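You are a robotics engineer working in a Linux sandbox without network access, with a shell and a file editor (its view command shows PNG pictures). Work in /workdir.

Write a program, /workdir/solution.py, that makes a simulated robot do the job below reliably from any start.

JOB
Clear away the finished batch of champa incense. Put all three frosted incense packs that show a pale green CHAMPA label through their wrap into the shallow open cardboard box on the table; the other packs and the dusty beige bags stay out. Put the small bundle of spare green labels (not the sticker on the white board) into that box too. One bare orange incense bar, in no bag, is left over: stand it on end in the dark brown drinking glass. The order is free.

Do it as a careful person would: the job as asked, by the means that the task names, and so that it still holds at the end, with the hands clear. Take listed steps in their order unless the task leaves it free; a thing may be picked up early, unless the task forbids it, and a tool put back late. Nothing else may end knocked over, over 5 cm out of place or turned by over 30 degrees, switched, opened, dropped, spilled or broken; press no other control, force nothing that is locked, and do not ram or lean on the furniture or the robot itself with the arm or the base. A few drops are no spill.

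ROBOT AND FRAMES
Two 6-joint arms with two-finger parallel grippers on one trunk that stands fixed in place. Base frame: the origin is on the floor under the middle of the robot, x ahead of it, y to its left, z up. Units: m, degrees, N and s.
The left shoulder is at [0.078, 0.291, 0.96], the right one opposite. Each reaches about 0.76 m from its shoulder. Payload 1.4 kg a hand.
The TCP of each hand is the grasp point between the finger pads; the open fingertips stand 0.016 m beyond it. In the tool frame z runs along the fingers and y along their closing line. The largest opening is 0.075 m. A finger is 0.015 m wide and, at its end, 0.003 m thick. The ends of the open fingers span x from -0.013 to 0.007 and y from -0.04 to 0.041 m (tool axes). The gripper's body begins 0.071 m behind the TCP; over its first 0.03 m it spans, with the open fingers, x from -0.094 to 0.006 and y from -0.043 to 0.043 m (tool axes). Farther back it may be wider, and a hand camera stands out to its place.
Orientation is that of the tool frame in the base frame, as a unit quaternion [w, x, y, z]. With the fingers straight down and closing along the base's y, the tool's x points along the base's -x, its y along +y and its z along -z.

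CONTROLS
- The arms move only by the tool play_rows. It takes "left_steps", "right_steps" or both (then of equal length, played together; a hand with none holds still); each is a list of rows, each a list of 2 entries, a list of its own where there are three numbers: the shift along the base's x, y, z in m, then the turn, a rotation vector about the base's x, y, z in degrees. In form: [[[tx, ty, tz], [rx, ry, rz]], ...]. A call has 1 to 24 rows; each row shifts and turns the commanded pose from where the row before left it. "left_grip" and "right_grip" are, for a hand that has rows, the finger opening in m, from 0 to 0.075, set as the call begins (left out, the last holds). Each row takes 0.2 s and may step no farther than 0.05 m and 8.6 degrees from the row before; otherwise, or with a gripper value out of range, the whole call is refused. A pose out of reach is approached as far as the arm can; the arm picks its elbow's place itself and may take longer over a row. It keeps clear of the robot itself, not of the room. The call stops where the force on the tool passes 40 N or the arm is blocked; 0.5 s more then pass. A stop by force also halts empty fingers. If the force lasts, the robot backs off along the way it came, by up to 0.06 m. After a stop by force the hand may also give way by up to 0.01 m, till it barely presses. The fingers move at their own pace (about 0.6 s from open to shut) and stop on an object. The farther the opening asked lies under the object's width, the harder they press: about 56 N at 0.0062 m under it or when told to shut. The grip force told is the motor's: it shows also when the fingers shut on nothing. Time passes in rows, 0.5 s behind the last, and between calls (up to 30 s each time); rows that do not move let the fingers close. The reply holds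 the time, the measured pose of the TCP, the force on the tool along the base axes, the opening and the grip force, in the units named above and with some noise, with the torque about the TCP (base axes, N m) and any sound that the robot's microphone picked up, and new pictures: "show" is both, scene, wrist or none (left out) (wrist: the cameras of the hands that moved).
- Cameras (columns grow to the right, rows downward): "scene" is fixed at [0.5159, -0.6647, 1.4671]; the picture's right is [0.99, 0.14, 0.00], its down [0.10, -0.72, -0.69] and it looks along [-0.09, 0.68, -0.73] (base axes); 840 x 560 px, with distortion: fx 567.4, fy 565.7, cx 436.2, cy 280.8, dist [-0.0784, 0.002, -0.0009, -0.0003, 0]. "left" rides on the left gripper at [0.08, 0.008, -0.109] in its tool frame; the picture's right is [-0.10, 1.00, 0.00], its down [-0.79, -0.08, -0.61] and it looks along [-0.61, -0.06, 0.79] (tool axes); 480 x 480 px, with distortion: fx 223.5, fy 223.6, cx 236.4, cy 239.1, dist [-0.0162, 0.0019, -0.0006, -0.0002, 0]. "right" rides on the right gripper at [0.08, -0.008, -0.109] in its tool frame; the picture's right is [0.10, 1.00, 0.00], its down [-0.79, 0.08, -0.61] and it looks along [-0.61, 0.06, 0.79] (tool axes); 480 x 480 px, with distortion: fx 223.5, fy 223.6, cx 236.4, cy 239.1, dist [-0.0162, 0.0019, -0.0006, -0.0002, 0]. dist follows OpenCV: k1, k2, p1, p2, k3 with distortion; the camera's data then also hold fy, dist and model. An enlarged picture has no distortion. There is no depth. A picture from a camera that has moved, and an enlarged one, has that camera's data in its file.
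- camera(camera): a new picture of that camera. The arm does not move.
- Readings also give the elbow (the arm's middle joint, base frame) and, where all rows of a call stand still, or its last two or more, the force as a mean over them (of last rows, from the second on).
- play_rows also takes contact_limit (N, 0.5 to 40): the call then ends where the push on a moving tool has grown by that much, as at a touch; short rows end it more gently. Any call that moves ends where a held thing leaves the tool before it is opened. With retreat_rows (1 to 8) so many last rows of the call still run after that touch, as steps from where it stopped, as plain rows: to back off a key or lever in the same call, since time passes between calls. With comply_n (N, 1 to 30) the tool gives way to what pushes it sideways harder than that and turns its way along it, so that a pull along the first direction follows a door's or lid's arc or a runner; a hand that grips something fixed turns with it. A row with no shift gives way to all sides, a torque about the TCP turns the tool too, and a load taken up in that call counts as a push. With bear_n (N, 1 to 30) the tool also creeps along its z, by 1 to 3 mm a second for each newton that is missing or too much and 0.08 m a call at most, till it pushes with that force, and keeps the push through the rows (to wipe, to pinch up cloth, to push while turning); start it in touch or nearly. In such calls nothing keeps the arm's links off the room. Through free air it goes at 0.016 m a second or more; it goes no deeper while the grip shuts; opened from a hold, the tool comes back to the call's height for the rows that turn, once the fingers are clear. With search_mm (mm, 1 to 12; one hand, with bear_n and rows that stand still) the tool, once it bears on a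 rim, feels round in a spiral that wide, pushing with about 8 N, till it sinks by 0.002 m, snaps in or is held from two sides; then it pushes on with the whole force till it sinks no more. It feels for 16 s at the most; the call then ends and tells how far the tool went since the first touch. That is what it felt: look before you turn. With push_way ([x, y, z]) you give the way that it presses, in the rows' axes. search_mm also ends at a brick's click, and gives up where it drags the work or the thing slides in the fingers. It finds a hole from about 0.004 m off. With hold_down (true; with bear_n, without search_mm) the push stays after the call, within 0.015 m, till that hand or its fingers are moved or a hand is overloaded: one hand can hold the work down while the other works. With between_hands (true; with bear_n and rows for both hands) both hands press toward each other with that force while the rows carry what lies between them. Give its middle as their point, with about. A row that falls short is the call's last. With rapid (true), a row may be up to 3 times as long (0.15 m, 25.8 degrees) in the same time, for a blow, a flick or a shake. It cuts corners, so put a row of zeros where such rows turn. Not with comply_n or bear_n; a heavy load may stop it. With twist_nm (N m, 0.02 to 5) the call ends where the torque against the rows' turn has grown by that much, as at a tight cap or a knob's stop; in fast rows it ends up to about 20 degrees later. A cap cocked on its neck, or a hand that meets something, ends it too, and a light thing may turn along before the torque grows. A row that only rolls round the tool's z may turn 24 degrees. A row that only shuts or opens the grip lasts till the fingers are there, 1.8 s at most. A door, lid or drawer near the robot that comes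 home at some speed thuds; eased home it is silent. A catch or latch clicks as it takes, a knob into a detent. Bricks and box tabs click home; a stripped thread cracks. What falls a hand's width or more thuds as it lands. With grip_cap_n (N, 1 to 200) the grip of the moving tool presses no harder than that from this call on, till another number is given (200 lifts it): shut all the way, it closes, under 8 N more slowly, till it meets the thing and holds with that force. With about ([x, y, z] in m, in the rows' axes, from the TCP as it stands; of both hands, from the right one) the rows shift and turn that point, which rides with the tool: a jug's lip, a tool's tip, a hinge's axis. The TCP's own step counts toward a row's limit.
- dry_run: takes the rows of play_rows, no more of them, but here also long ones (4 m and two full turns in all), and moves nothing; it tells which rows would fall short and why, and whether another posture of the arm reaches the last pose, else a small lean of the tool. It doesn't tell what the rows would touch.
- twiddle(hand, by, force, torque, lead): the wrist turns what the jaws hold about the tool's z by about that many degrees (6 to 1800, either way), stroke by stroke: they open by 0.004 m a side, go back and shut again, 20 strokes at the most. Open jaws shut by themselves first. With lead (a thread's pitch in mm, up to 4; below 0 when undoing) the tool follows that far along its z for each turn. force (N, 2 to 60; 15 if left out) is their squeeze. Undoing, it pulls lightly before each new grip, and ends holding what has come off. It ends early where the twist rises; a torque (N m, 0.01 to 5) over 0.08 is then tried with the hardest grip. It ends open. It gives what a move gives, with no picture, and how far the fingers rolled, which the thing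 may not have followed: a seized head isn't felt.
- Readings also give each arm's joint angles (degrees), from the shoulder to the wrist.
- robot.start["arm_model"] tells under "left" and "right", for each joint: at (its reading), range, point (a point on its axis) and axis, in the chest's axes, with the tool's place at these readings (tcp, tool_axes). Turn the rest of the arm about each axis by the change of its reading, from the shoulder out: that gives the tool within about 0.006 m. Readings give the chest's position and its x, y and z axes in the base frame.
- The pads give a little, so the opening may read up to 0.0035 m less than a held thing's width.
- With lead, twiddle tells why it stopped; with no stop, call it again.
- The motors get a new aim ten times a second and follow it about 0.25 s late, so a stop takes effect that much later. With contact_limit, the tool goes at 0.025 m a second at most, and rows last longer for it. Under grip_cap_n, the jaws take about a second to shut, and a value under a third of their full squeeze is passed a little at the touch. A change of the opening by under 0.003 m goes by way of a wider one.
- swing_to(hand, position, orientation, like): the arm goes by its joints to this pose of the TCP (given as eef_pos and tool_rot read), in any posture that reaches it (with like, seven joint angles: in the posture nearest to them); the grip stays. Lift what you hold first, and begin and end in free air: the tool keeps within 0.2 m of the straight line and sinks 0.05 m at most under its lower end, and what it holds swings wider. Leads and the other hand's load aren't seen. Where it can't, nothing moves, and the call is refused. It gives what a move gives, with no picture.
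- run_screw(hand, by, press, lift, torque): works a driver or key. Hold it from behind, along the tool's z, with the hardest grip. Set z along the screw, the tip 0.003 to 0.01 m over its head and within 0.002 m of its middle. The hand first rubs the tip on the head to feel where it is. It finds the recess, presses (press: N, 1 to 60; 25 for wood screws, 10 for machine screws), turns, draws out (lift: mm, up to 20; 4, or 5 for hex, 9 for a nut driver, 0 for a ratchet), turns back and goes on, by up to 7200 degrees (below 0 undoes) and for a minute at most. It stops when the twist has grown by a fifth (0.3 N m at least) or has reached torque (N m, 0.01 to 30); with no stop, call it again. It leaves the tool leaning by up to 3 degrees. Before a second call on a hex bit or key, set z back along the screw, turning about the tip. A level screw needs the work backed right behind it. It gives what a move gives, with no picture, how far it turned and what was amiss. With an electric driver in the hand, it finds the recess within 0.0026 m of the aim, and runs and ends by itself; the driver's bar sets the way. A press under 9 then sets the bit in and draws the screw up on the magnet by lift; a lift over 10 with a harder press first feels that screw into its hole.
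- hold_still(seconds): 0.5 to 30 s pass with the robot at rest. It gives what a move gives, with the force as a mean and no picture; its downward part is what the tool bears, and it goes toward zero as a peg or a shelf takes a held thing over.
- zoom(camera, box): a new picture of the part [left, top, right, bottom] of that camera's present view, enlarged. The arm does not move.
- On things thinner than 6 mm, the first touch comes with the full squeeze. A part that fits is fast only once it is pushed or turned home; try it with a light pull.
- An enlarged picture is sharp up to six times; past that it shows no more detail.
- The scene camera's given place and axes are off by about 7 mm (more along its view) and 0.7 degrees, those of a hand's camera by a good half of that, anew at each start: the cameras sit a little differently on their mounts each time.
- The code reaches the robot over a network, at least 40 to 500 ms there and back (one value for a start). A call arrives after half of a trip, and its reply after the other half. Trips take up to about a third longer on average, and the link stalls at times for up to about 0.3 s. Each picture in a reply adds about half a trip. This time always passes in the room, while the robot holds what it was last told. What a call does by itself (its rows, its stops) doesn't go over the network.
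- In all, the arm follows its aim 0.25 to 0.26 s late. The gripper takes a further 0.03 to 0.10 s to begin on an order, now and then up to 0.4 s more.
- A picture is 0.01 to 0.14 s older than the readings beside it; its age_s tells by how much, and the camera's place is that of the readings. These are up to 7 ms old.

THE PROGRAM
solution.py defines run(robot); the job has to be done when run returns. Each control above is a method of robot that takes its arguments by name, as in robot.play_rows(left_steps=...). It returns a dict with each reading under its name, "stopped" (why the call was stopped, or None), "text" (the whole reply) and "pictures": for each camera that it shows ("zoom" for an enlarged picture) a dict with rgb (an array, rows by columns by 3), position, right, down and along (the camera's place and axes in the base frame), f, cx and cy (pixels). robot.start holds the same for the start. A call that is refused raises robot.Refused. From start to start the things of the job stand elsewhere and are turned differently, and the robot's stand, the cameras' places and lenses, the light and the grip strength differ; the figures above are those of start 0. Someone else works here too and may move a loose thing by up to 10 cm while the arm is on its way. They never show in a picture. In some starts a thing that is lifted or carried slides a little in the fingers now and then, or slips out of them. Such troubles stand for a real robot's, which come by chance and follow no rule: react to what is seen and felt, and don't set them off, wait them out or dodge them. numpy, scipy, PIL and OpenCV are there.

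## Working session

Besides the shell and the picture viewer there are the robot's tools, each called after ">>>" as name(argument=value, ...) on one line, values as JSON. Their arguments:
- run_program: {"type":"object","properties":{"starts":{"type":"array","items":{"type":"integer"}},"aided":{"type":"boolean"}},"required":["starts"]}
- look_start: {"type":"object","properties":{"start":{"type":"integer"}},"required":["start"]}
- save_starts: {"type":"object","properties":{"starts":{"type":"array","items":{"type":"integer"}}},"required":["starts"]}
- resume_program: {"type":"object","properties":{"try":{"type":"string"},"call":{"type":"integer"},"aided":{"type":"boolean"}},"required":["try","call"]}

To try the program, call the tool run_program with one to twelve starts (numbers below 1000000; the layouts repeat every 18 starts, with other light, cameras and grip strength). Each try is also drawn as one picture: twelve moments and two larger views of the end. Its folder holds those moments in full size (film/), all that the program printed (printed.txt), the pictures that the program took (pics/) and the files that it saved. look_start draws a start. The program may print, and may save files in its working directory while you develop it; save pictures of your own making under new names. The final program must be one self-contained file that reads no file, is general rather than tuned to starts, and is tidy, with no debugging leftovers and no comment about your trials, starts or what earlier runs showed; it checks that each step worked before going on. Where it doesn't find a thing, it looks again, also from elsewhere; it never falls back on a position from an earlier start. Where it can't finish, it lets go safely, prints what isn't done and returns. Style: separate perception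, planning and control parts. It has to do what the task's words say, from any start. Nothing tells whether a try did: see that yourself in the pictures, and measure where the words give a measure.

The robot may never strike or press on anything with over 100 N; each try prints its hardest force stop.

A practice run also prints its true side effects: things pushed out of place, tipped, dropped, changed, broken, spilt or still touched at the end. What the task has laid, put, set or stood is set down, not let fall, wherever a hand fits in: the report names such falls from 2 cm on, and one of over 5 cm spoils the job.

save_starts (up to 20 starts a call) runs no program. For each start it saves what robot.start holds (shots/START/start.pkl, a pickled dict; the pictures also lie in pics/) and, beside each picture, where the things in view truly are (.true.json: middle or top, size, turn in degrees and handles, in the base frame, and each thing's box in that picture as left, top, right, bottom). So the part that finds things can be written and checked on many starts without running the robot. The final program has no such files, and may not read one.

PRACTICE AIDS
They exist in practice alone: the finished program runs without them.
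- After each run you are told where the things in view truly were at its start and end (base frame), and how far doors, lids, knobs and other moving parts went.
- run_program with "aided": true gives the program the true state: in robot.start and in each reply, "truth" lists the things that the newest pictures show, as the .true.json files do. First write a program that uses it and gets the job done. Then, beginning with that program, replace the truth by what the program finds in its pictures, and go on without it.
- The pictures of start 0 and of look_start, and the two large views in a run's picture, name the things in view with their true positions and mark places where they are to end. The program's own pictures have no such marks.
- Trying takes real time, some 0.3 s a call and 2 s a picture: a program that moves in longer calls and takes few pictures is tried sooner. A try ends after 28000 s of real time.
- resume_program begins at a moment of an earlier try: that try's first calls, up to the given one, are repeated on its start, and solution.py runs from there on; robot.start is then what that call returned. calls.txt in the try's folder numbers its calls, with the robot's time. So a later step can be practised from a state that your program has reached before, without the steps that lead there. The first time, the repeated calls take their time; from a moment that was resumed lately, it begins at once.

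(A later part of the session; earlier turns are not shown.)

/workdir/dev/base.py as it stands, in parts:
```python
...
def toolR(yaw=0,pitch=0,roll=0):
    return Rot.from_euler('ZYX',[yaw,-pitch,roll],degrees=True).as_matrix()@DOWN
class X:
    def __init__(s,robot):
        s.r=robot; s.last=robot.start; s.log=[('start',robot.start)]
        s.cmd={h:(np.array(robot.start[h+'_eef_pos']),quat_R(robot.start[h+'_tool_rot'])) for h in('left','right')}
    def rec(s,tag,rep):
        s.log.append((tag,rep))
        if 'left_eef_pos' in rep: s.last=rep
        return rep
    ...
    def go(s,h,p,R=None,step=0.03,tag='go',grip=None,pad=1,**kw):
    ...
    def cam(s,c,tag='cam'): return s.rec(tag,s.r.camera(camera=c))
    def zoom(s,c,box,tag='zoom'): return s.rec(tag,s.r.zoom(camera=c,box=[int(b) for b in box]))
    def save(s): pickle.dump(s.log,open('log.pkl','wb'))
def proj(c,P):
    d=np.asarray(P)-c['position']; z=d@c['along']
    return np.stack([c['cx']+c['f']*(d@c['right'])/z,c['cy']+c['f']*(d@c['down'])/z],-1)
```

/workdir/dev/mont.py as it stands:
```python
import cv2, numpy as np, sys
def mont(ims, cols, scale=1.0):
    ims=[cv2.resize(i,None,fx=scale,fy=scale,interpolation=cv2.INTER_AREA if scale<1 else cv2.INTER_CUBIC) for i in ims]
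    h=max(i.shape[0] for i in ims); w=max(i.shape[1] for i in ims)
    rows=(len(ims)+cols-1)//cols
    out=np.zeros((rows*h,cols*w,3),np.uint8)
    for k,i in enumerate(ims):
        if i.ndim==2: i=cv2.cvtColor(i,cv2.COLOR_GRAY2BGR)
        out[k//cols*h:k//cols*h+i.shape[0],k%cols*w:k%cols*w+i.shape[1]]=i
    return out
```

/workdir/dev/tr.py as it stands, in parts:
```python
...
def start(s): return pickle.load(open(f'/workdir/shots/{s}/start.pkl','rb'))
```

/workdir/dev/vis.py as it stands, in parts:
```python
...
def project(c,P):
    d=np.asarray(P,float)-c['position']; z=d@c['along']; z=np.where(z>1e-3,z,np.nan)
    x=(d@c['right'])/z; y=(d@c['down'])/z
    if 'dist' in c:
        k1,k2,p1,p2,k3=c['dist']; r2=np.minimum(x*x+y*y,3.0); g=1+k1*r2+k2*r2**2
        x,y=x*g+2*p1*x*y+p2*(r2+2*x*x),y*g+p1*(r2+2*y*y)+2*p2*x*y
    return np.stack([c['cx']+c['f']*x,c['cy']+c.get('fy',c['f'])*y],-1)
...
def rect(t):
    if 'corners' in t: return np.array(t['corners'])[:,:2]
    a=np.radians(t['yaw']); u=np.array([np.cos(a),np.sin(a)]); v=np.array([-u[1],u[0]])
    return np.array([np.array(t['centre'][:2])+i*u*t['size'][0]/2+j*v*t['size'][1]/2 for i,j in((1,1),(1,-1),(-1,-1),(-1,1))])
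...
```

View /workdir/pics/a.png

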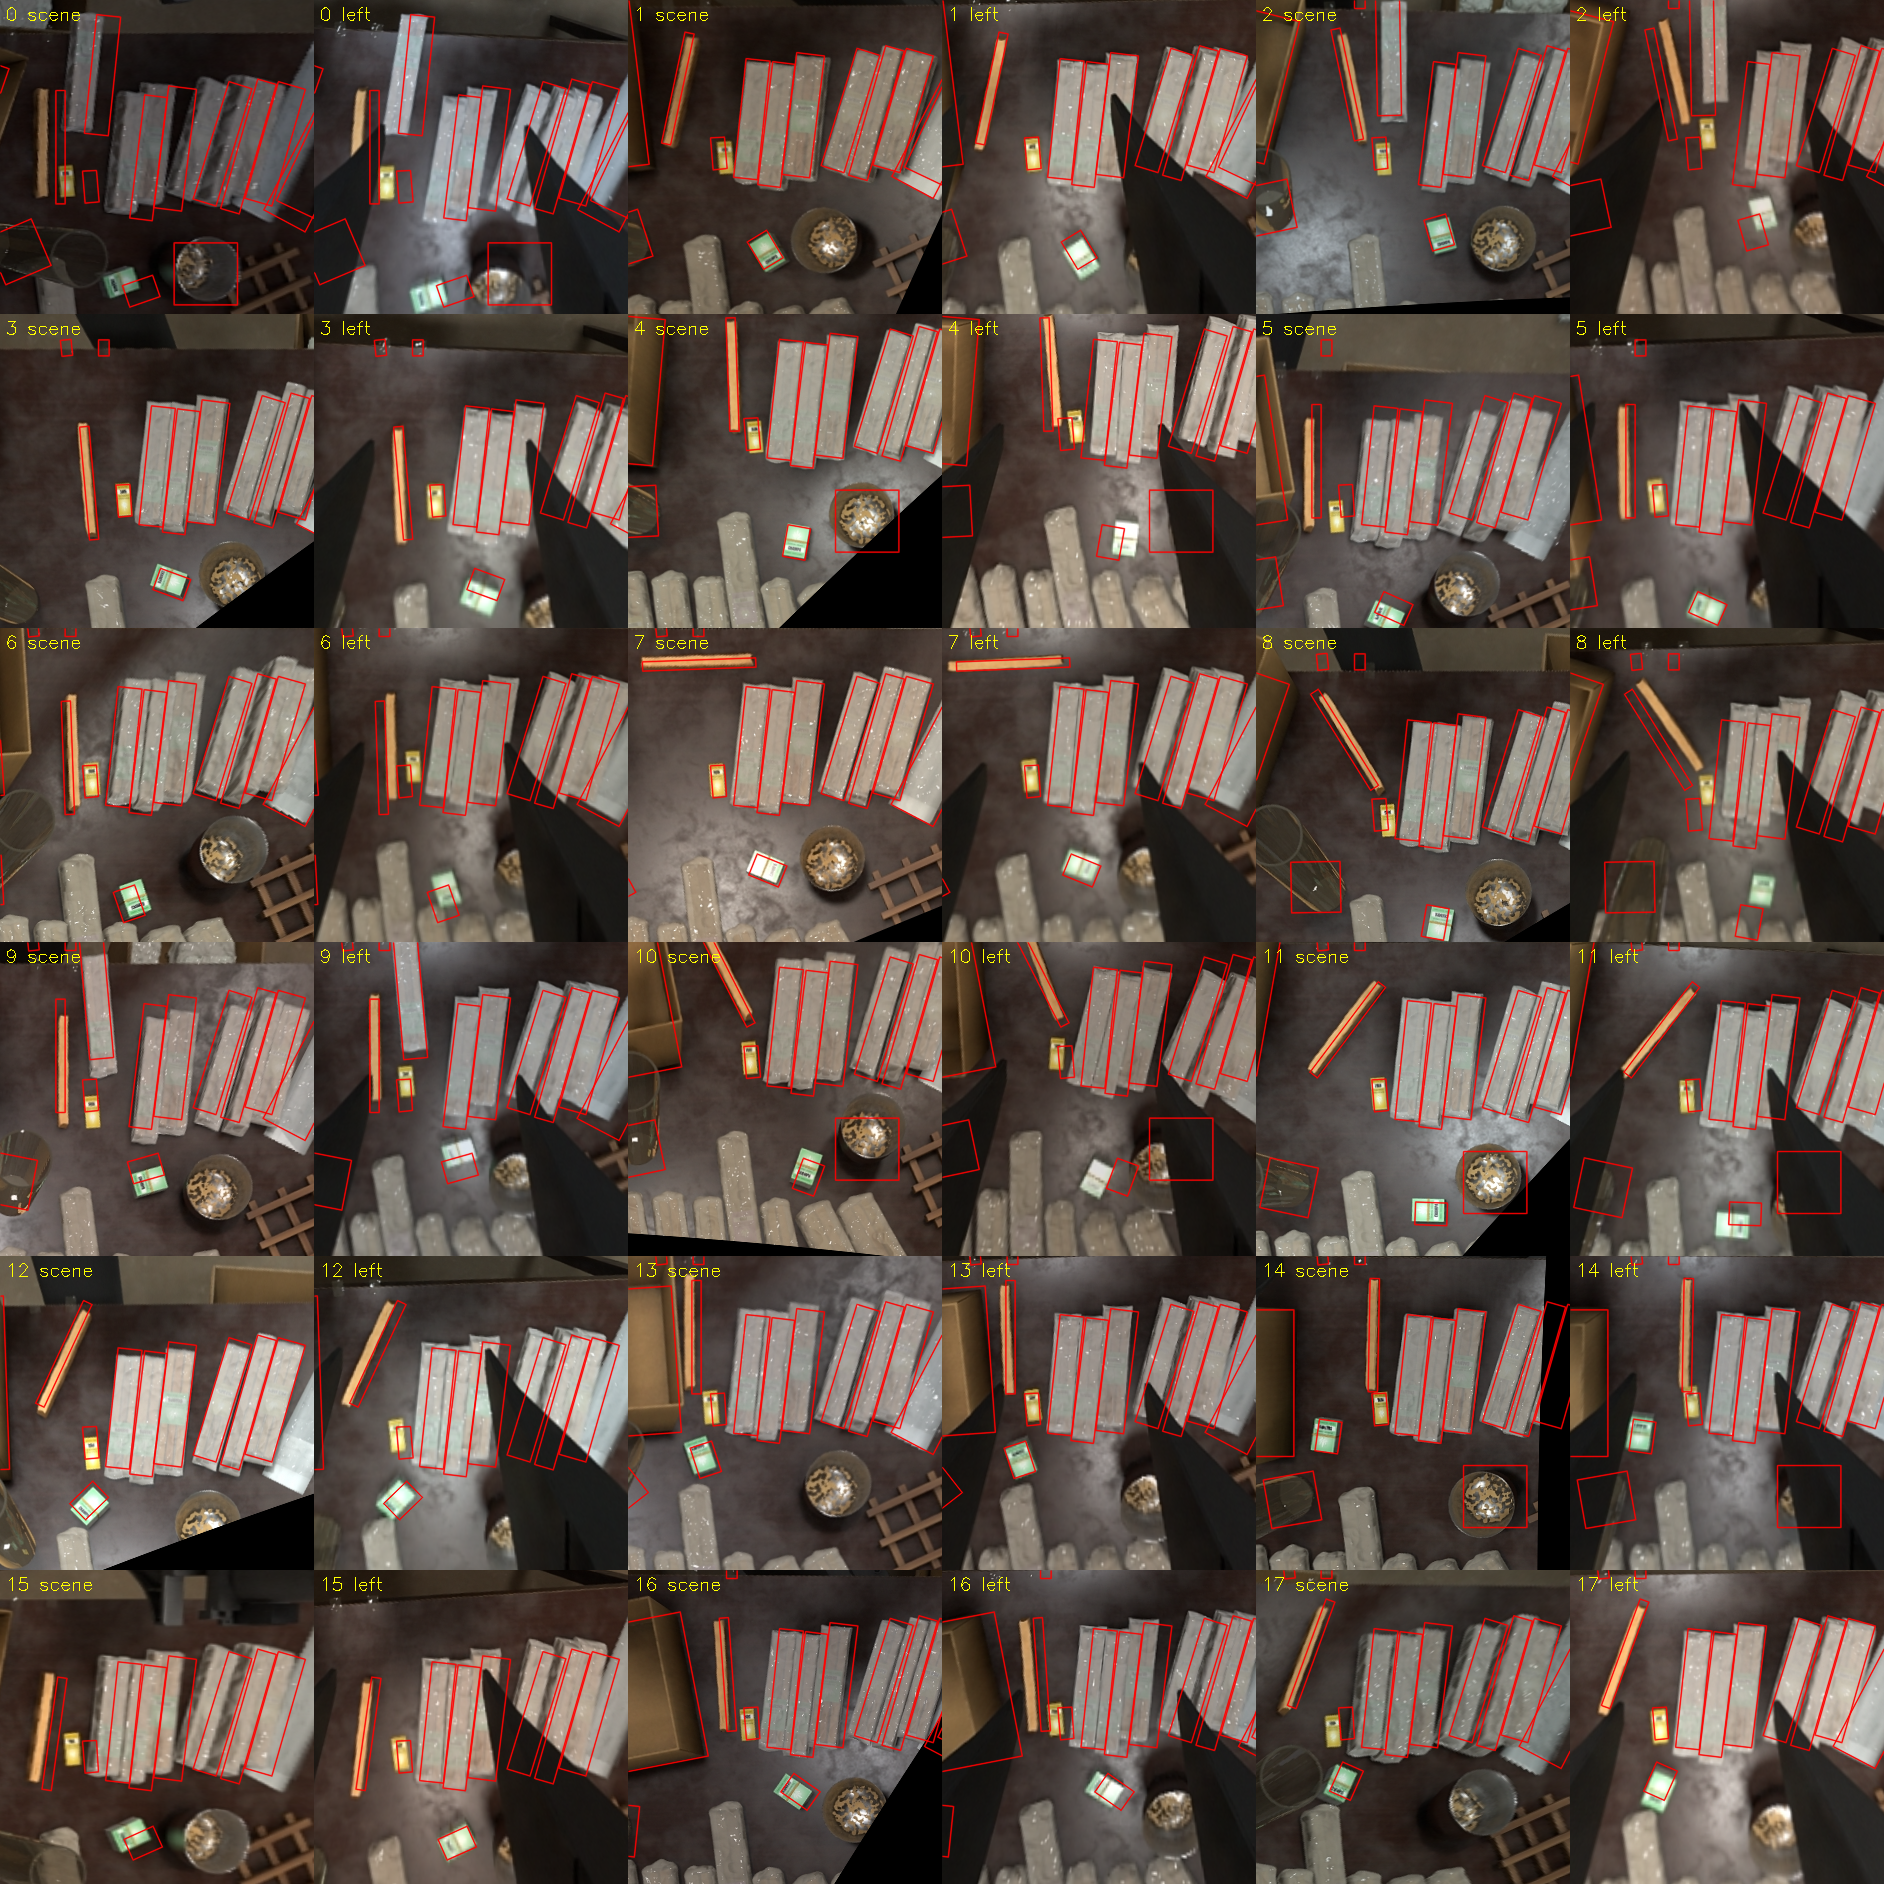

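```bash
cd /workdir; python3 -c "
import sys; sys.path.insert(0,'dev')
from vis import *
L=pickle.load(open('runs/003_start14/log.pkl','rb'))
print(L[7][1]['truth'][:3]); print(L[0][1]['truth'][:2]); print(L[7][1]['pictures']['left'].keys())
"
cat > dev/truepose.py <<'E'
from vis import *
from scipy.optimize import least_squares
def corners(t):
    if 'corners' in t: return None
    r=rect(t); return np.array([[*p,z] for p in r for z in t['foot_top_z']])
def pert(c,x):
    R=Rot.from_rotvec(x[3:6]).as_matrix(); d=dict(c); d['position']=c['position']+x[:3]
    for k in('right','down','along'): d[k]=R@c[k]
    return d
def fit(c,T):
    h,w=c['rgb'].shape[:2]
    T=[t for t in T if 'box' in t and 'size' in t and t['tilt']==0 and 'tape' not in t['name']]
    def res(x):
        d=pert(c,x); out=[]
        for t in T:
            uv=project(d,corners(t)); b=np.r_[uv.min(0),uv.max(0)]; B=np.array(t['box'],float)
            ok=(B>0)&(B<np.array([w,h,w,h])-1)
            out+=list(np.nan_to_num((b-B)*ok))
        return np.array(out)
    r=least_squares(res,np.zeros(6),loss='soft_l1',x_scale=0.01)
    return r.x,r.fun
if __name__=='__main__':
  for s in range(18):
    d=start(s)
    for n in('scene','left','right'):
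        T=json.load(open(f'/workdir/shots/{s}/pics/000_{n}.true.json'))['things']
        x,f=fit(d['pictures'][n],T); print(s,n,(x[:3]*1000).round(1),np.degrees(x[3:]).round(2),np.abs(f).mean().round(2),np.abs(f).max().round(1),len(f))
E
cd dev; python3 truepose.py
```

```text
[{'name': 'incense bar', 'centre': [0.368, 0.106, 0.755], 'size': [0.014, 0.17, 0.011], 'yaw': -91.0, 'tilt': 0, 'foot_top_z': [0.75, 0.761]}, {'name': 'tumbler', 'top': [0.615, -0.016, 0.754], 'size': [0.045, 0.045], 'yaw': -80.0}, {'name': 'incense pack', 'centre': [0.428, 0.165, 0.757], 'size': [0.036, 0.179, 0.013], 'yaw': -96.0, 'tilt': 0, 'foot_top_z': [0.75, 0.763]}]
[{'name': 'incense bar', 'centre': [0.368, 0.106, 0.755], 'size': [0.014, 0.17, 0.011], 'yaw': -91.0, 'tilt': 0, 'foot_top_z': [0.75, 0.761]}, {'name': 'tumbler', 'top': [0.615, -0.016, 0.754], 'size': [0.045, 0.045], 'yaw': -80.0}]
dict_keys(['position', 'right', 'down', 'along', 'f', 'cx', 'cy', 'fy', 'dist', 'model', 'age_s', 'rgb'])
0 scene [ 9.2 -0.8  9.1] [ 0.7   0.41 -0.28] 1.53 9.7 40
0 left [-5.1 -6.3  4.9] [2.54 0.45 3.35] 2.3 26.8 36
0 right [-13.3 -14.8 -15. ] [-4.76 -0.13  4.47] 6.81 29.1 32
1 scene [10.6 -9.3 -4.4] [ 0.18  0.76 -0.28] 1.7 12.4 36
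1 left [-2.5 -2.6  1.8] [ 1.05  0.71 -1.09] 2.87 33.3 36
1 right [-16.5   0.6  -2. ] [ 0.6  -4.21  1.13] 3.16 15.8 32
2 scene [19.8 -2.5 -1.8] [0.24 1.34 1.31] 1.26 9.2 36
2 left [-6.9 -8.9 -1.1] [-1.37 -2.95 -0.2 ] 1.46 12.6 32
2 right [ 7.  -9.3 -0.4] [-3.5   0.62  1.98] 2.05 16.6 32
3 scene [13.4  4.4 -3.6] [0.11 0.59 0.2 ] 0.9 3.2 32
3 left [-2.7 -7.  -1.9] [-0.55  0.64  2.41] 2.52 19.1 32
3 right [-2.4  1.4 -9.9] [-1.02 -1.62  1.41] 2.67 27.6 28
4 scene [ 4.3  8.5 11.5] [-0.27 -0.03  0.06] 3.55 19.8 40
4 left [ 8.8  3.2 -5.6] [-1.3  -0.17 -2.77] 3.01 48.7 36
4 right [ 0.1 -1.1  5. ] [0.11 1.11 0.21] 2.01 10.7 36
5 scene [ 6.2  2.4 -3.4] [0.38 1.22 0.02] 2.26 15.4 36
5 left [-3.6  3.  -0.6] [ 1.69 -0.41 -1.24] 4.17 27.1 36
5 right [-12.3   6.1  17.6] [-0.31  0.85 -3.25] 2.01 17.6 32
6 scene [13.3 -1.2 -3.6] [-0.46  0.42  0.06] 2.57 16.3 36
6 left [-3.  -5.9  5.2] [-1.84 -1.31  1.49] 1.58 10.0 32
6 right [-11.1   0.   -2.8] [-0.92 -4.24  4.36] 1.52 10.2 32
7 scene [ 8.1  8.6 -2.7] [-0.26  0.14  0.08] 0.72 3.5 36
7 left [-2.   0.4 -4.5] [ 1.62 -1.2  -1.54] 0.65 2.3 32
7 right [-5.7 -0.3  1.1] [-3.12 -0.68  3.77] 1.71 16.2 32
8 scene [ 6.8 -3.3 -6. ] [-0.17  0.82  0.4 ] 2.29 16.1 36
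8 left [ -9.2 -15.7  -7.3] [ 0.13 -4.24 -1.29] 1.35 6.2 36
8 right [-2.8 -0.5  7.2] [-4.75  1.33 -0.11] 5.47 25.0 32
9 scene [  3.2   1.1 -10.8] [-0.45  1.76 -0.01] 0.82 6.0 36
9 left [-14.6  -4.4  -4.7] [ 0.96 -3.59 -0.25] 0.85 2.9 32
9 right [ 1.7  4.9 -5.7] [-0.23 -0.87 -0.61] 2.49 16.7 36
10 scene [ 17.5 -10.6  15.5] [ 0.38 -0.45 -0.48] 2.51 14.2 40
10 left [  4.3 -11.   10. ] [-0.25  1.09  7.21] 2.74 21.1 40
10 right [ 2.5 -2.5 -2.5] [-3.49 -0.12  2.03] 2.87 31.0 36
11 scene [ 1.5 -0.6  8.4] [ 0.48 -0.4  -0.11] 3.85 23.5 40
11 left [-5.3  0.   6.9] [-0.14  0.99  2.36] 3.23 36.0 40
11 right [-17.3   7.    4.5] [ 1.36 -1.09 -2.26] 1.77 10.1 36
12 scene [  9.3  -1.5 -11.8] [-0.11  1.52 -0.34] 0.82 3.4 32
12 left [-0.2  5.1  2.6] [ 2.13 -0.15 -1.24] 3.63 27.5 32
12 right [-20.6   0.1   0.6] [ 0.34 -3.04  1.11] 3.6 23.0 32
13 scene [ 20.2   8.5 -18.6] [-0.01  1.03 -0.28] 1.7 11.8 36
13 left [-11.7   0.1  -0.3] [ 1.97 -1.77 -2.29] 1.19 11.1 32
13 right [ 3.4 -6.5  5.5] [0.1  0.09 3.09] 1.92 13.7 32
14 scene [9.3 2.1 4.6] [0.23 0.92 0.3 ] 1.84 12.4 40
14 left [-6.1 -2.1  6.1] [ 0.86 -0.6   0.3 ] 3.61 39.8 40
14 right [-4.5  1.1  3. ] [-0.18 -1.05 -1.5 ] 2.2 20.8 40
15 scene [ 6.3  9.3 12.8] [-0.11  0.15 -0.18] 0.52 2.2 32
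15 left [ 2.4 -1.1 -0.2] [ 3.47  0.36 -2.57] 2.71 21.2 32
15 right [-5.  -4.7  1.3] [-2.6   1.48  0.86] 5.88 25.1 28
16 scene [ 6.2 13.1  6.8] [0.09 0.58 0.47] 1.85 13.6 36
16 left [-3.2  0.4 -2.6] [ 3.13 -0.85 -1.11] 1.68 15.6 32
16 right [-11.3   4.3  -0.8] [-0.04 -1.74 -2.36] 2.24 18.2 32
17 scene [10.4 -2.5 -4.9] [ 0.32  1.03 -0.01] 1.05 5.7 36
17 left [ 1.3 -0.7 -0.7] [ 1.05  1.03 -1.12] 1.03 7.7 32
17 right [-8.8  2.2  4.7] [-2.37 -0.48  0.66] 2.21 22.8 32
```

```bash
cd /workdir; python3 - <<'E'
s=open('dev/base.py').read()
s=s.replace("        s.log.append((tag,rep))\n","        s.log.append((tag,rep)); print('  wall %.1f'%(time.time()-s.t),tag,list(rep.get('pictures',{}))); s.t=time.time()\n").replace("s.r=robot;","s.r=robot; s.t=time.time();")
open('dev/base.py','w').write(s)
E
cat dev/base.py > solution.py; cat >> solution.py <<'E'
def run(robot):
    x=X(robot); sc=robot.start['pictures']['scene']
    t=time.time()
    x.cam('scene'); x.cam('left'); x.rec('hold',robot.hold_still(seconds=2))
    u=proj(sc,[0.47,0.17,0.76]); k=sc['f']/np.linalg.norm(sc['position']-[0.47,0.17,0.76])*0.22; r=x.zoom('scene',[max(0,u[0]-k),max(0,u[1]-k*2/3),min(840,u[0]+k),min(560,u[1]+k*2/3)])
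    x.go('left',[0.40,0.2,1.0],toolR(-15,5),show='wrist')
    x.go('left',[0.48,0.2,0.98],toolR(-15,5),show='wrist')
    x.go('left',[0.48,0.12,0.98],toolR(-15,5),show='wrist')
    x.go('left',[0.48,0.12,0.90],toolR(-15,5),show='wrist')
    x.go('left',[0.47,0.17,0.82],toolR(-7,0),show='wrist')
    x.go('left',[0.47,0.17,0.95],toolR(-7,0))
    x.go('left',[0.64,0.16,0.90],toolR(-15,35),show='wrist')
    x.go('left',[0.35,0.3,1.0],toolR(0,0))
    x.go('right',[0.40,-0.2,1.0],toolR(15,5),show='wrist')
    x.go('right',[0.48,-0.2,0.98],toolR(15,5),show='wrist')
    x.go('right',[0.48,-0.12,0.98],toolR(15,5),show='wrist')
    x.go('right',[0.42,0.03,0.92],toolR(15,5),show='wrist')
    x.go('right',[0.6,-0.08,1.0],toolR(20,45),show='wrist')
    x.go('right',[0.6,-0.08,1.08],toolR(20,80),show='both')
    print('wall',time.time()-t)
    x.save()
E
```

```text
(no output)
```

>>> run_program(starts=[8,0,10,6])

```text
start 8: the program ran to its end; ended at 31 s after 18 calls; force stops 0; side effects: none; picture: runs/004_start8/film.png
truly, at the start (base frame, m): incense bar middle [0.417, 0.062, 0.755], turned 122.0 degrees; tumbler top [0.638, 0.019, 0.754], turned -179.0 degrees; incense pack middle [0.478, 0.165, 0.757], turned -96.0 degrees; order box top [0.421, -0.167, 0.754], turned -109.0 degrees; incense pack middle [0.486, 0.202, 0.758], turned -97.0 degrees; bundle of champa labels middle [0.691, 0.198, 0.755], turned -100.0 degrees; incense pack middle [0.472, 0.242, 0.757], turned -97.0 degrees; tape strip middle [0.3, 0.085, 0.75], turned -90.0 degrees; tape strip middle [0.3, 0.029, 0.75], turned -84.0 degrees; open order box middle [0.421, -0.167, 0.785], turned -109.0 degrees; label slip middle [0.529, 0.115, 0.751]; incense pack middle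 [0.465, 0.313, 0.757], turned -107.0 degrees; incense pack middle [0.469, 0.352, 0.763], turned -106.0 degrees; incense pack middle [0.465, 0.392, 0.761], turned -106.0 degrees; dark brown glass tumbler middle [0.638, 0.019, 0.813], turned -179.0 degrees; packing tape roll middle [0.437, -0.421, 0.774], turned -90.0 degrees
truly, at the end (base frame, m): incense bar middle [0.417, 0.062, 0.755], turned 122.0 degrees; tumbler top [0.638, 0.019, 0.754], turned -179.0 degrees; incense pack middle [0.478, 0.165, 0.757], turned -96.0 degrees; order box top [0.421, -0.167, 0.754], turned -109.0 degrees; incense pack middle [0.486, 0.202, 0.758], turned -97.0 degrees; bundle of champa labels middle [0.691, 0.198, 0.755], turned -100.0 degrees; incense pack middle [0.472, 0.242, 0.757], turned -97.0 degrees; incense pack middle [0.469, 0.352, 0.763], turned -106.0 degrees; incense pack middle [0.465, 0.392, 0.761], turned -106.0 degrees; incense pack middle [0.465, 0.313, 0.757], turned -107.0 degrees; new cellophane bag middle [0.449, 0.477, 0.755]; sealed bundle of cellophane bags middle [0.454, 0.471, 0.752]; dark brown glass tumbler middle [0.638, 0.019, 0.813], turned -179.0 degrees; open order box middle [0.421, -0.167, 0.785], turned -109.0 degrees; crumpled empty bag middle [0.509, 0.532, 0.757]; wide copal incense bar middle [0.793, -0.174, 0.756], turned -83.0 degrees
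48 0.0 q [16.4, 24.2, 0.0, 69.8, 81.4, 90.2, 1.4] None
  wall 14.8 go ['left']
go left t 6.8 cmd [0.48 0.2  0.98] err [-10.3  -0.7   8.1] rot [-0.2 -1.3  0.2] F [-7.1, 1.2, -2.1] w 0.0748 0.0 q [13.9, 42.8, 0.0, 43.0, 87.9, 90.0, -0.9] None
  wall 8.2 go ['left']
go left t 7.8 cmd [0.48 0.12 0.98] err [-11.3  66.    0.6] rot [-0.1 -0.4  0. ] F [-7.1, 2.6, -4.0] w 0.0748 0.0 q [15.6, 44.5, 0.0, 41.8, 88.3, 90.0, 0.6] None
  wall 12.6 go ['left']
go left t 9.4 cmd [0.48 0.12 0.9 ] err [-11.2  65.   -3.2] rot [-0.  0.  0.] F [6.0, -0.7, 2.2] w 0.0748 0.0 q [15.6, 41.8, 0.0, 65.7, 67.4, 90.0, 0.6] None
  wall 18.0 go ['left']
go left t 11.3 cmd [0.47 0.17 0.82] err [-10.1  62.7   4.2] rot [-0.3 -1.2 -0.3] F [2.6, -1.4, 1.6] w 0.0748 0.1 q [9.3, 44.7, 0.0, 78.1, 55.9, 90.0, 2.0] None
  wall 24.5 go []
go left t 13.3 cmd [0.47 0.17 0.95] err [-12.4  63.1  -9.8] rot [ 0.   0.5 -0.3] F [-1.4, 1.2, -2.9] w 0.0748 0.0 q [9.3, 42.5, 0.0, 55.4, 82.6, 89.9, 2.1] None
  wall 29.2 go ['left']
go left t 15.4 cmd [0.64 0.16 0.9 ] err [-9.9 61.6  7.6] rot [-0.1 -1.4  0.1] F [-0.4, 0.3, -0.2] w 0.0748 0.1 q [7.1, 48.3, 0.0, 57.4, 38.2, 85.7, -6.5] None
  wall 48.0 go []
go left t 18.8 cmd [0.35 0.3  1.  ] err [-9.3 62.6 -1.6] rot [-0.1 -0.8  0.1] F [4.3, -0.1, 1.6] w 0.0748 0.0 q [-11.1, 12.3, 0.0, 86.6, 80.3, 89.7, -11.0] None
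  wall 32.8 go ['right']
go right t 21.4 cmd [ 0.4 -0.2  1. ] err [0.3 0.4 3. ] rot [ 0.1 -0.4  0.1] F [-9.2, -2.6, -5.2] w 0.0749 0.0 q [16.4, 24.1, 0.0, 69.3, 81.2, 90.1, 1.3] None
  wall 14.8 go ['right']
go right t 22.8 cmd [ 0.48 -0.2   0.98] err [18.2  8.3  1.1] rot [ 1.8 -7.4  0. ] F [-14.1, -2.7, -9.5] w 0.0749 0.1 q [14.0, 43.0, 0.0, 44.2, 80.2, 90.0, -1.1] None
  wall 9.6 go ['right']
go right t 23.8 cmd [ 0.48 -0.12  0.98] err [ 19.6 -57.4   2.3] rot [ 2.3 -8.1 -0.1] F [-7.2, -2.4, -3.8] w 0.0749 0.0 q [15.5, 43.6, 0.0, 42.9, 80.0, 90.0, 0.6] None
  wall 26.0 go ['right']
go right t 26.1 cmd [0.42 0.03 0.92] err [-12.3 -62.2   7.5] rot [ 0.8 -0.6  0.2] F [-2.3, -2.2, -0.2] w 0.0749 0.1 q [36.1, 44.5, 0.0, 54.1, 75.8, 91.5, 20.8] None
  wall 31.3 go ['right']
go right t 28.7 cmd [ 0.6  -0.08  1.  ] err [-10.5 -62.8  -7.8] rot [-0.2  0.2 -0.1] F [6.0, 1.9, 0.7] w 0.0749 0.1 q [15.9, 32.8, 0.0, 68.2, 34.4, 87.2, -2.9] None
  wall 27.4 go ['scene', 'right']
go right t 30.7 cmd [ 0.6  -0.08  1.08] err [ -9.3 -61.3  -6.2] rot [-0.4  0.6 -0.1] F [8.8, 3.0, 1.2] w 0.0749 0.1 q [15.4, 13.2, 0.0, 103.4, -16.0, 85.6, -1.1] None
wall 326.6559898853302

start 0: the program ran to its end; ended at 27 s after 18 calls; force stops 0; side effects: none; picture: runs/004_start0/film.png
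truly, at the start (base frame, m): incense bar middle [0.47, 0.02, 0.755], turned -90.0 degrees; tumbler top [0.627, -0.043, 0.754], turned -157.0 degrees; incense pack middle [0.362, 0.083, 0.757], turned 84.0 degrees; order box top [0.414, -0.216, 0.754], turned -19.0 degrees; incense pack middle [0.486, 0.152, 0.758], turned -97.0 degrees; bundle of champa labels middle [0.686, 0.141, 0.755], turned 19.0 degrees; incense pack middle [0.472, 0.192, 0.757], turned -97.0 degrees; open order box middle [0.414, -0.216, 0.785], turned -19.0 degrees; incense pack middle [0.465, 0.263, 0.757], turned -107.0 degrees; incense pack middle [0.469, 0.302, 0.763], turned -106.0 degrees; incense pack middle [0.465, 0.342, 0.761], turned -106.0 degrees; label slip middle [0.529, 0.065, 0.751]; sealed bundle of cellophane bags middle [0.454, 0.421, 0.752]; new cellophane bag middle [0.449, 0.427, 0.755]; dark brown glass tumbler middle [0.627, -0.043, 0.813], turned -157.0 degrees; small steel bowl middle [0.66, 0.238, 0.77], turned -90.0 degrees
truly, at the end (base frame, m): incense bar middle [0.47, 0.02, 0.755], turned -90.0 degrees; tumbler top [0.627, -0.043, 0.754], turned -157.0 degrees; incense pack middle [0.362, 0.083, 0.757], turned 84.0 degrees; order box top [0.414, -0.216, 0.754], turned -19.0 degrees; incense pack middle [0.486, 0.152, 0.758], turned -97.0 degrees; bundle of champa labels middle [0.686, 0.141, 0.755], turned 19.0 degrees; incense pack middle [0.472, 0.192, 0.757], turned -97.0 degrees; dark brown glass tumbler middle [0.627, -0.043, 0.813], turned -157.0 degrees; incense pack middle [0.465, 0.342, 0.761], turned -106.0 degrees; incense pack middle [0.469, 0.302, 0.763], turned -106.0 degrees; new cellophane bag middle [0.449, 0.427, 0.755]; sealed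 bundle of cellophane bags middle [0.454, 0.421, 0.752]; incense pack middle [0.465, 0.263, 0.757], turned -107.0 degrees; crumpled empty bag middle [0.509, 0.482, 0.757]; crumpled empty bag middle [0.448, 0.553, 0.762]; open order box middle [0.414, -0.216, 0.785], turned -19.0 degrees
0.075 0.0 q [16.7, 23.5, 0.0, 70.2, 81.1, 90.3, 1.6] None
  wall 15.3 go ['left']
go left t 5.6 cmd [0.48 0.2  0.98] err [ 2.1 -5.4 -0.1] rot [-0.5 -3.4  0.2] F [-13.0, 2.9, -7.1] w 0.075 0.1 q [14.2, 43.5, 0.0, 43.5, 84.6, 90.3, -0.7] None
  wall 9.4 go ['left']
go left t 6.4 cmd [0.48 0.12 0.98] err [ 1.8 58.6  1.9] rot [-1.1 -4.2  0.2] F [-9.9, 2.9, -5.5] w 0.075 0.0 q [16.1, 43.9, 0.0, 42.3, 84.5, 90.3, 1.2] None
  wall 15.2 go ['left']
go left t 7.8 cmd [0.48 0.12 0.9 ] err [-10.5  62.2  -5.5] rot [0.2 0.  0.2] F [6.4, -2.0, 1.0] w 0.075 0.1 q [16.0, 42.3, 0.0, 65.5, 67.3, 90.3, 1.2] None
  wall 17.1 go ['left']
go left t 9.3 cmd [0.47 0.17 0.82] err [-10.4  62.2   1.6] rot [-0.2 -1.1 -0.5] F [1.9, -0.4, 1.1] w 0.075 0.1 q [9.4, 45.0, 0.0, 78.3, 55.6, 90.0, 1.9] None
  wall 24.8 go []
go left t 11.1 cmd [0.47 0.17 0.95] err [-14.3  63.2  -4.6] rot [-0.  -0.5 -0.3] F [-3.7, 0.8, -1.9] w 0.075 0.0 q [9.4, 40.9, 0.0, 56.8, 81.9, 90.1, 2.1] None
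  wall 31.3 go ['left']
go left t 13.1 cmd [0.64 0.16 0.9 ] err [-14.6  63.6   3.1] rot [-0.1 -0.5  0.2] F [-5.4, 0.1, -0.5] w 0.075 0.1 q [6.9, 47.9, 0.0, 58.7, 38.2, 85.4, -6.5] None
  wall 48.6 go []
go left t 16.3 cmd [0.35 0.3  1.  ] err [-7.8 61.1 -2.9] rot [-0.3 -0.8  0.1] F [4.1, -0.5, 1.8] w 0.075 0.0 q [-10.8, 12.6, 0.0, 86.6, 80.1, 89.6, -10.7] None
  wall 30.5 go ['right']
go right t 18.2 cmd [ 0.4 -0.2  1. ] err [-1.8  4.1  3.1] rot [-0.1 -0.5 -0. ] F [-5.0, -1.5, -2.9] w 0.0751 0.1 q [17.0, 23.9, 0.0, 69.6, 81.1, 90.4, 2.0] None
  wall 14.6 go ['right']
go right t 19.4 cmd [ 0.48 -0.2   0.98] err [19.7 11.7  5.9] rot [ 2.2 -9.3  0.1] F [-14.9, -2.5, -9.5] w 0.0751 0.1 q [14.4, 41.2, 0.0, 46.3, 78.0, 90.1, -0.7] None
  wall 10.7 go ['right']
go right t 20.4 cmd [ 0.48 -0.12  0.98] err [ 20.8 -42.4   5.2] rot [  3.1 -10.1  -0. ] F [-9.4, -3.6, -7.8] w 0.0751 0.0 q [17.2, 42.5, 0.0, 44.3, 77.6, 90.2, 2.2] None
  wall 24.9 go ['right']
go right t 22.4 cmd [0.42 0.03 0.92] err [-22.  -53.    5.8] rot [ 0.3 -0.1  0.2] F [-5.5, -3.1, -1.1] w 0.0751 0.2 q [37.8, 44.7, 0.0, 54.1, 76.4, 91.8, 22.5] None
  wall 31.8 go ['right']
go right t 24.8 cmd [ 0.6  -0.08  1.  ] err [-19.3 -54.   -3.7] rot [-0.1  0.5 -0.3] F [5.4, 1.5, 0.9] w 0.0751 0.0 q [17.3, 31.5, 0.0, 69.3, 34.8, 88.2, -1.7] None
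  wall 27.6 go ['scene', 'right']
go right t 26.6 cmd [ 0.6  -0.08  1.08] err [-18.8 -53.4  -4.1] rot [-0.3  0.2 -0.1] F [4.5, 1.5, 0.2] w 0.0751 0.0 q [16.9, 11.5, 0.0, 105.2, -16.4, 87.1, -0.7] None
wall 329.0462324619293

start 10: the program ran to its end; ended at 32 s after 18 calls; force stops 0; side effects: none; picture: runs/004_start10/film.png
truly, at the start (base frame, m): incense bar middle [0.298, 0.075, 0.755], turned -63.0 degrees; tumbler top [0.561, -0.059, 0.754], turned -168.0 degrees; incense pack middle [0.378, 0.165, 0.757], turned -96.0 degrees; order box top [0.33, -0.123, 0.754], turned -79.0 degrees; incense pack middle [0.386, 0.202, 0.758], turned -97.0 degrees; bundle of champa labels middle [0.602, 0.2, 0.755], turned 70.0 degrees; incense pack middle [0.372, 0.242, 0.757], turned -97.0 degrees; open order box middle [0.33, -0.123, 0.785], turned -79.0 degrees; tape strip middle [0.2, 0.029, 0.75], turned -84.0 degrees; tape strip middle [0.2, 0.085, 0.75], turned -90.0 degrees; label slip middle [0.429, 0.115, 0.751]; incense pack middle [0.365, 0.313, 0.757], turned -107.0 degrees; incense pack middle [0.369, 0.352, 0.763], turned -106.0 degrees; dark brown glass tumbler middle [0.561, -0.059, 0.813], turned -168.0 degrees; incense pack middle [0.365, 0.392, 0.761], turned -106.0 degrees; small steel bowl middle [0.56, 0.288, 0.77], turned -90.0 degrees
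truly, at the end (base frame, m): incense bar middle [0.298, 0.075, 0.755], turned -63.0 degrees; incense pack middle [0.378, 0.165, 0.757], turned -96.0 degrees; order box top [0.33, -0.123, 0.754], turned -79.0 degrees; incense pack middle [0.386, 0.202, 0.758], turned -97.0 degrees; bundle of champa labels middle [0.602, 0.2, 0.755], turned 70.0 degrees; incense pack middle [0.372, 0.242, 0.757], turned -97.0 degrees; incense pack middle [0.369, 0.352, 0.763], turned -106.0 degrees; incense pack middle [0.365, 0.392, 0.761], turned -106.0 degrees; incense pack middle [0.365, 0.313, 0.757], turned -107.0 degrees; dark brown glass tumbler middle [0.561, -0.059, 0.813], turned -168.0 degrees; sealed bundle of cellophane bags middle [0.354, 0.471, 0.752]; new cellophane bag middle [0.349, 0.477, 0.755]; crumpled empty bag middle [0.409, 0.532, 0.757]; wide copal incense bar middle [0.693, -0.174, 0.756], turned -83.0 degrees; narrow copal label slip middle [0.724, -0.17, 0.761]; small steel bowl middle [0.56, 0.288, 0.77], turned -90.0 degrees
49 0.0 q [16.4, 23.7, 0.0, 70.0, 81.2, 90.1, 1.4] None
  wall 18.5 go ['left']
go left t 7.2 cmd [0.48 0.2  0.98] err [-10.5  -0.4   4.1] rot [-0.  -0.8  0. ] F [2.3, -0.5, 1.2] w 0.0749 0.0 q [13.9, 43.2, 0.0, 43.3, 87.8, 90.1, -1.0] None
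  wall 10.8 go ['left']
go left t 8.3 cmd [0.48 0.12 0.98] err [-10.4  64.1   1.8] rot [-0.2 -1.  -0.1] F [-3.2, 1.3, -1.5] w 0.0749 0.0 q [15.8, 44.1, 0.0, 42.3, 87.7, 90.2, 0.7] None
  wall 17.1 go ['left']
go left t 9.9 cmd [0.48 0.12 0.9 ] err [-10.4  63.7  -3.8] rot [ 0.1 -0.2 -0.1] F [5.9, -1.2, 0.5] w 0.0749 0.1 q [15.8, 41.8, 0.0, 65.8, 67.2, 90.1, 0.7] None
  wall 21.4 go ['left']
go left t 11.8 cmd [0.47 0.17 0.82] err [-9.7 62.7  4.8] rot [-0.1 -1.1 -0.3] F [2.7, -0.4, 1.5] w 0.0749 0.2 q [9.4, 44.8, 0.0, 77.8, 56.2, 90.1, 2.1] None
  wall 25.3 go []
go left t 13.9 cmd [0.47 0.17 0.95] err [-10.5  63.3  -2.5] rot [ 0.1 -0.4 -0.3] F [0.1, -0.7, -1.3] w 0.0749 0.0 q [9.3, 42.3, 0.0, 54.0, 83.4, 90.1, 2.0] None
  wall 30.3 go ['left']
go left t 16.1 cmd [0.64 0.16 0.9 ] err [-12.4  62.1   5.2] rot [ 0.2 -0.5  0.1] F [-5.8, 0.4, -0.4] w 0.0749 0.0 q [7.1, 48.6, 0.0, 56.9, 39.3, 85.8, -6.5] None
  wall 54.4 go []
go left t 19.6 cmd [0.35 0.3  1.  ] err [-8.7 61.4 -1.4] rot [-0.3 -0.6 -0.3] F [5.2, 1.3, 2.6] w 0.0749 0.0 q [-10.9, 12.5, 0.0, 86.3, 80.6, 89.6, -11.1] None
  wall 30.5 go ['right']
go right t 21.9 cmd [ 0.4 -0.2  1. ] err [0.6 0.8 1.7] rot [-0.3 -0.2 -0.3] F [-6.5, -0.8, -2.4] w 0.0749 0.1 q [16.5, 24.4, 0.0, 69.2, 81.2, 90.5, 1.8] None
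  wall 14.9 go ['right']
go right t 23.4 cmd [ 0.48 -0.2   0.98] err [3.1 4.5 0.3] rot [ 0.7 -3.6 -0. ] F [-11.1, -2.3, -6.1] w 0.0749 0.1 q [14.0, 43.5, 0.0, 43.4, 84.4, 90.1, -0.9] None
  wall 11.5 go ['right']
go right t 24.5 cmd [ 0.48 -0.12  0.98] err [  1.3 -60.2   1.4] rot [ 1.1 -4.  -0. ] F [-8.8, -2.8, -5.4] w 0.0749 0.0 q [15.8, 43.7, 0.0, 42.9, 84.3, 90.1, 0.8] None
  wall 27.1 go ['right']
go right t 26.8 cmd [0.42 0.03 0.92] err [-13.9 -63.3   4. ] rot [ 0.3 -0.6  0.2] F [-3.1, -2.5, 0.1] w 0.0749 0.1 q [36.2, 44.1, 0.0, 55.6, 75.0, 91.9, 21.0] None
  wall 33.9 go ['right']
go right t 29.4 cmd [ 0.6  -0.08  1.  ] err [-12.  -62.9  -7.9] rot [-0.2  0.6 -0.6] F [0.0, 0.0, -1.4] w 0.0749 0.2 q [16.0, 32.7, 0.0, 68.1, 34.9, 87.6, -2.4] None
  wall 23.9 go ['scene', 'right']
go right t 31.5 cmd [ 0.6  -0.08  1.08] err [ -8.7 -62.   -6.8] rot [-0.3  0.1  0.1] F [3.8, 1.4, 0.9] w 0.0749 0.0 q [15.3, 13.3, 0.0, 103.8, -16.8, 85.4, -1.1] None
wall 345.1491961479187

start 6: the program ran to its end; ended at 26 s after 18 calls; force stops 0; side effects: none; picture: runs/004_start6/film.png
truly, at the start (base frame, m): incense bar middle [0.444, 0.031, 0.755], turned -88.0 degrees; tumbler top [0.629, -0.105, 0.754], turned -87.0 degrees; incense pack middle [0.428, 0.115, 0.757], turned -96.0 degrees; order box top [0.378, -0.183, 0.754], turned 94.0 degrees; incense pack middle [0.436, 0.151, 0.758], turned -97.0 degrees; bundle of champa labels middle [0.663, 0.123, 0.755], turned 109.0 degrees; incense pack middle [0.422, 0.192, 0.757], turned -97.0 degrees; open order box middle [0.378, -0.183, 0.785], turned 94.0 degrees; tape strip middle [0.25, 0.035, 0.75], turned -90.0 degrees; tape strip middle [0.25, -0.021, 0.75], turned -84.0 degrees; incense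 pack middle [0.415, 0.263, 0.757], turned -107.0 degrees; label slip middle [0.479, 0.065, 0.751]; incense pack middle [0.419, 0.302, 0.763], turned -106.0 degrees; incense pack middle [0.415, 0.342, 0.761], turned -106.0 degrees; dark brown glass tumbler middle [0.629, -0.105, 0.813], turned -87.0 degrees; sealed bundle of cellophane bags middle [0.404, 0.421, 0.752]
truly, at the end (base frame, m): incense bar middle [0.444, 0.031, 0.755], turned -88.0 degrees; incense pack middle [0.428, 0.115, 0.757], turned -96.0 degrees; order box top [0.378, -0.183, 0.754], turned 94.0 degrees; incense pack middle [0.436, 0.151, 0.758], turned -97.0 degrees; bundle of champa labels middle [0.663, 0.123, 0.755], turned 109.0 degrees; incense pack middle [0.422, 0.192, 0.757], turned -97.0 degrees; incense pack middle [0.415, 0.342, 0.761], turned -106.0 degrees; incense pack middle [0.419, 0.302, 0.763], turned -106.0 degrees; new cellophane bag middle [0.399, 0.427, 0.755]; sealed bundle of cellophane bags middle [0.404, 0.421, 0.752]; incense pack middle [0.415, 0.263, 0.757], turned -107.0 degrees; dark brown glass tumbler middle [0.629, -0.105, 0.813], turned -87.0 degrees; crumpled empty bag middle [0.459, 0.482, 0.757]; crumpled empty bag middle [0.398, 0.552, 0.762]; small steel bowl middle [0.61, 0.238, 0.77], turned -90.0 degrees; wide copal incense bar middle [0.743, -0.224, 0.756], turned -83.0 degrees
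51 0.1 q [16.3, 23.5, 0.0, 70.4, 81.0, 90.1, 1.2] None
  wall 14.9 go ['left']
go left t 5.7 cmd [0.48 0.2  0.98] err [-12.1   0.2   4.5] rot [ 0.1 -0.5  0. ] F [-7.2, 0.8, -3.3] w 0.0751 0.1 q [13.9, 43.1, 0.0, 43.4, 88.1, 90.1, -1.1] None
  wall 12.2 go ['left']
go left t 6.5 cmd [0.48 0.12 0.98] err [-11.7  65.1   3. ] rot [-0.1 -0.7 -0.1] F [1.7, -0.1, 0.6] w 0.0751 0.1 q [15.7, 44.1, 0.0, 41.8, 88.3, 90.2, 0.6] None
  wall 18.2 go ['left']
go left t 7.9 cmd [0.48 0.12 0.9 ] err [-11.3  64.3  -3.7] rot [ 0.1 -0.2 -0.1] F [5.2, -1.2, 1.0] w 0.0751 0.1 q [15.8, 41.7, 0.0, 66.1, 67.1, 90.2, 0.7] None
  wall 20.5 go ['left']
go left t 9.5 cmd [0.47 0.17 0.82] err [-9.2 62.5  5.1] rot [-0.1 -1.4 -0.5] F [0.0, -0.4, 2.1] w 0.0751 0.1 q [9.4, 44.7, 0.0, 77.8, 56.1, 90.1, 1.9] None
  wall 23.1 go []
go left t 11.3 cmd [0.47 0.17 0.95] err [-12.   63.5  -6. ] rot [ 0.1 -0.  -0.5] F [-0.6, -0.8, -0.8] w 0.0751 0.1 q [9.3, 42.1, 0.0, 55.3, 82.7, 90.1, 1.9] None
  wall 28.7 go ['left']
go left t 13.3 cmd [0.64 0.16 0.9 ] err [-10.   61.9   7.1] rot [ 0.1 -1.3  0.3] F [-0.3, -0.2, 1.3] w 0.0751 0.1 q [7.1, 48.3, 0.0, 57.3, 38.3, 85.9, -6.4] None
  wall 47.5 go []
go left t 16.5 cmd [0.35 0.3  1.  ] err [-9.1 61.5 -2.3] rot [-0.2 -0.6 -0.1] F [3.7, -0.5, 0.8] w 0.0751 0.1 q [-10.9, 12.5, 0.0, 86.7, 80.3, 89.7, -11.0] None
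  wall 21.6 go ['right']
go right t 18.0 cmd [ 0.4 -0.2  1. ] err [-3.5 -1.2  1.4] rot [-0.4  0.3 -0.1] F [-5.2, -2.2, -2.1] w 0.075 0.0 q [16.4, 23.9, 0.0, 70.1, 81.5, 90.4, 1.5] None
  wall 13.8 go ['right']
go right t 19.3 cmd [ 0.48 -0.2   0.98] err [-10.2  -0.2   5.7] rot [-0.2 -0.9 -0.3] F [4.3, 1.8, 3.7] w 0.075 0.0 q [13.9, 43.3, 0.0, 42.6, 88.3, 90.3, -0.9] None
  wall 8.4 go ['right']
go right t 20.1 cmd [ 0.48 -0.12  0.98] err [-13.1 -65.6   1.9] rot [-0.1 -0.5 -0.2] F [-8.8, -3.9, -4.7] w 0.075 0.0 q [15.7, 43.9, 0.0, 42.5, 88.2, 90.3, 0.8] None
  wall 28.4 go ['right']
go right t 22.1 cmd [0.42 0.03 0.92] err [-14.6 -64.1   2.4] rot [ 0.3 -0.2  0.3] F [-4.8, -3.7, -1.0] w 0.075 0.0 q [36.1, 44.2, 0.0, 55.8, 75.0, 91.6, 20.8] None
  wall 34.7 go ['right']
go right t 24.6 cmd [ 0.6  -0.08  1.  ] err [-11.4 -63.4  -7.7] rot [-0.3  0.2 -0.3] F [6.1, 2.2, 1.8] w 0.075 0.1 q [16.0, 32.5, 0.0, 68.6, 34.2, 87.6, -2.7] None
  wall 25.7 go ['scene', 'right']
go right t 26.4 cmd [ 0.6  -0.08  1.08] err [-10.  -62.4  -4.9] rot [-0.4 -0.2 -0.2] F [4.3, 1.6, 0.5] w 0.075 0.1 q [15.4, 12.8, 0.0, 104.1, -16.8, 85.7, -1.1] None
wall 320.71157813072205
```

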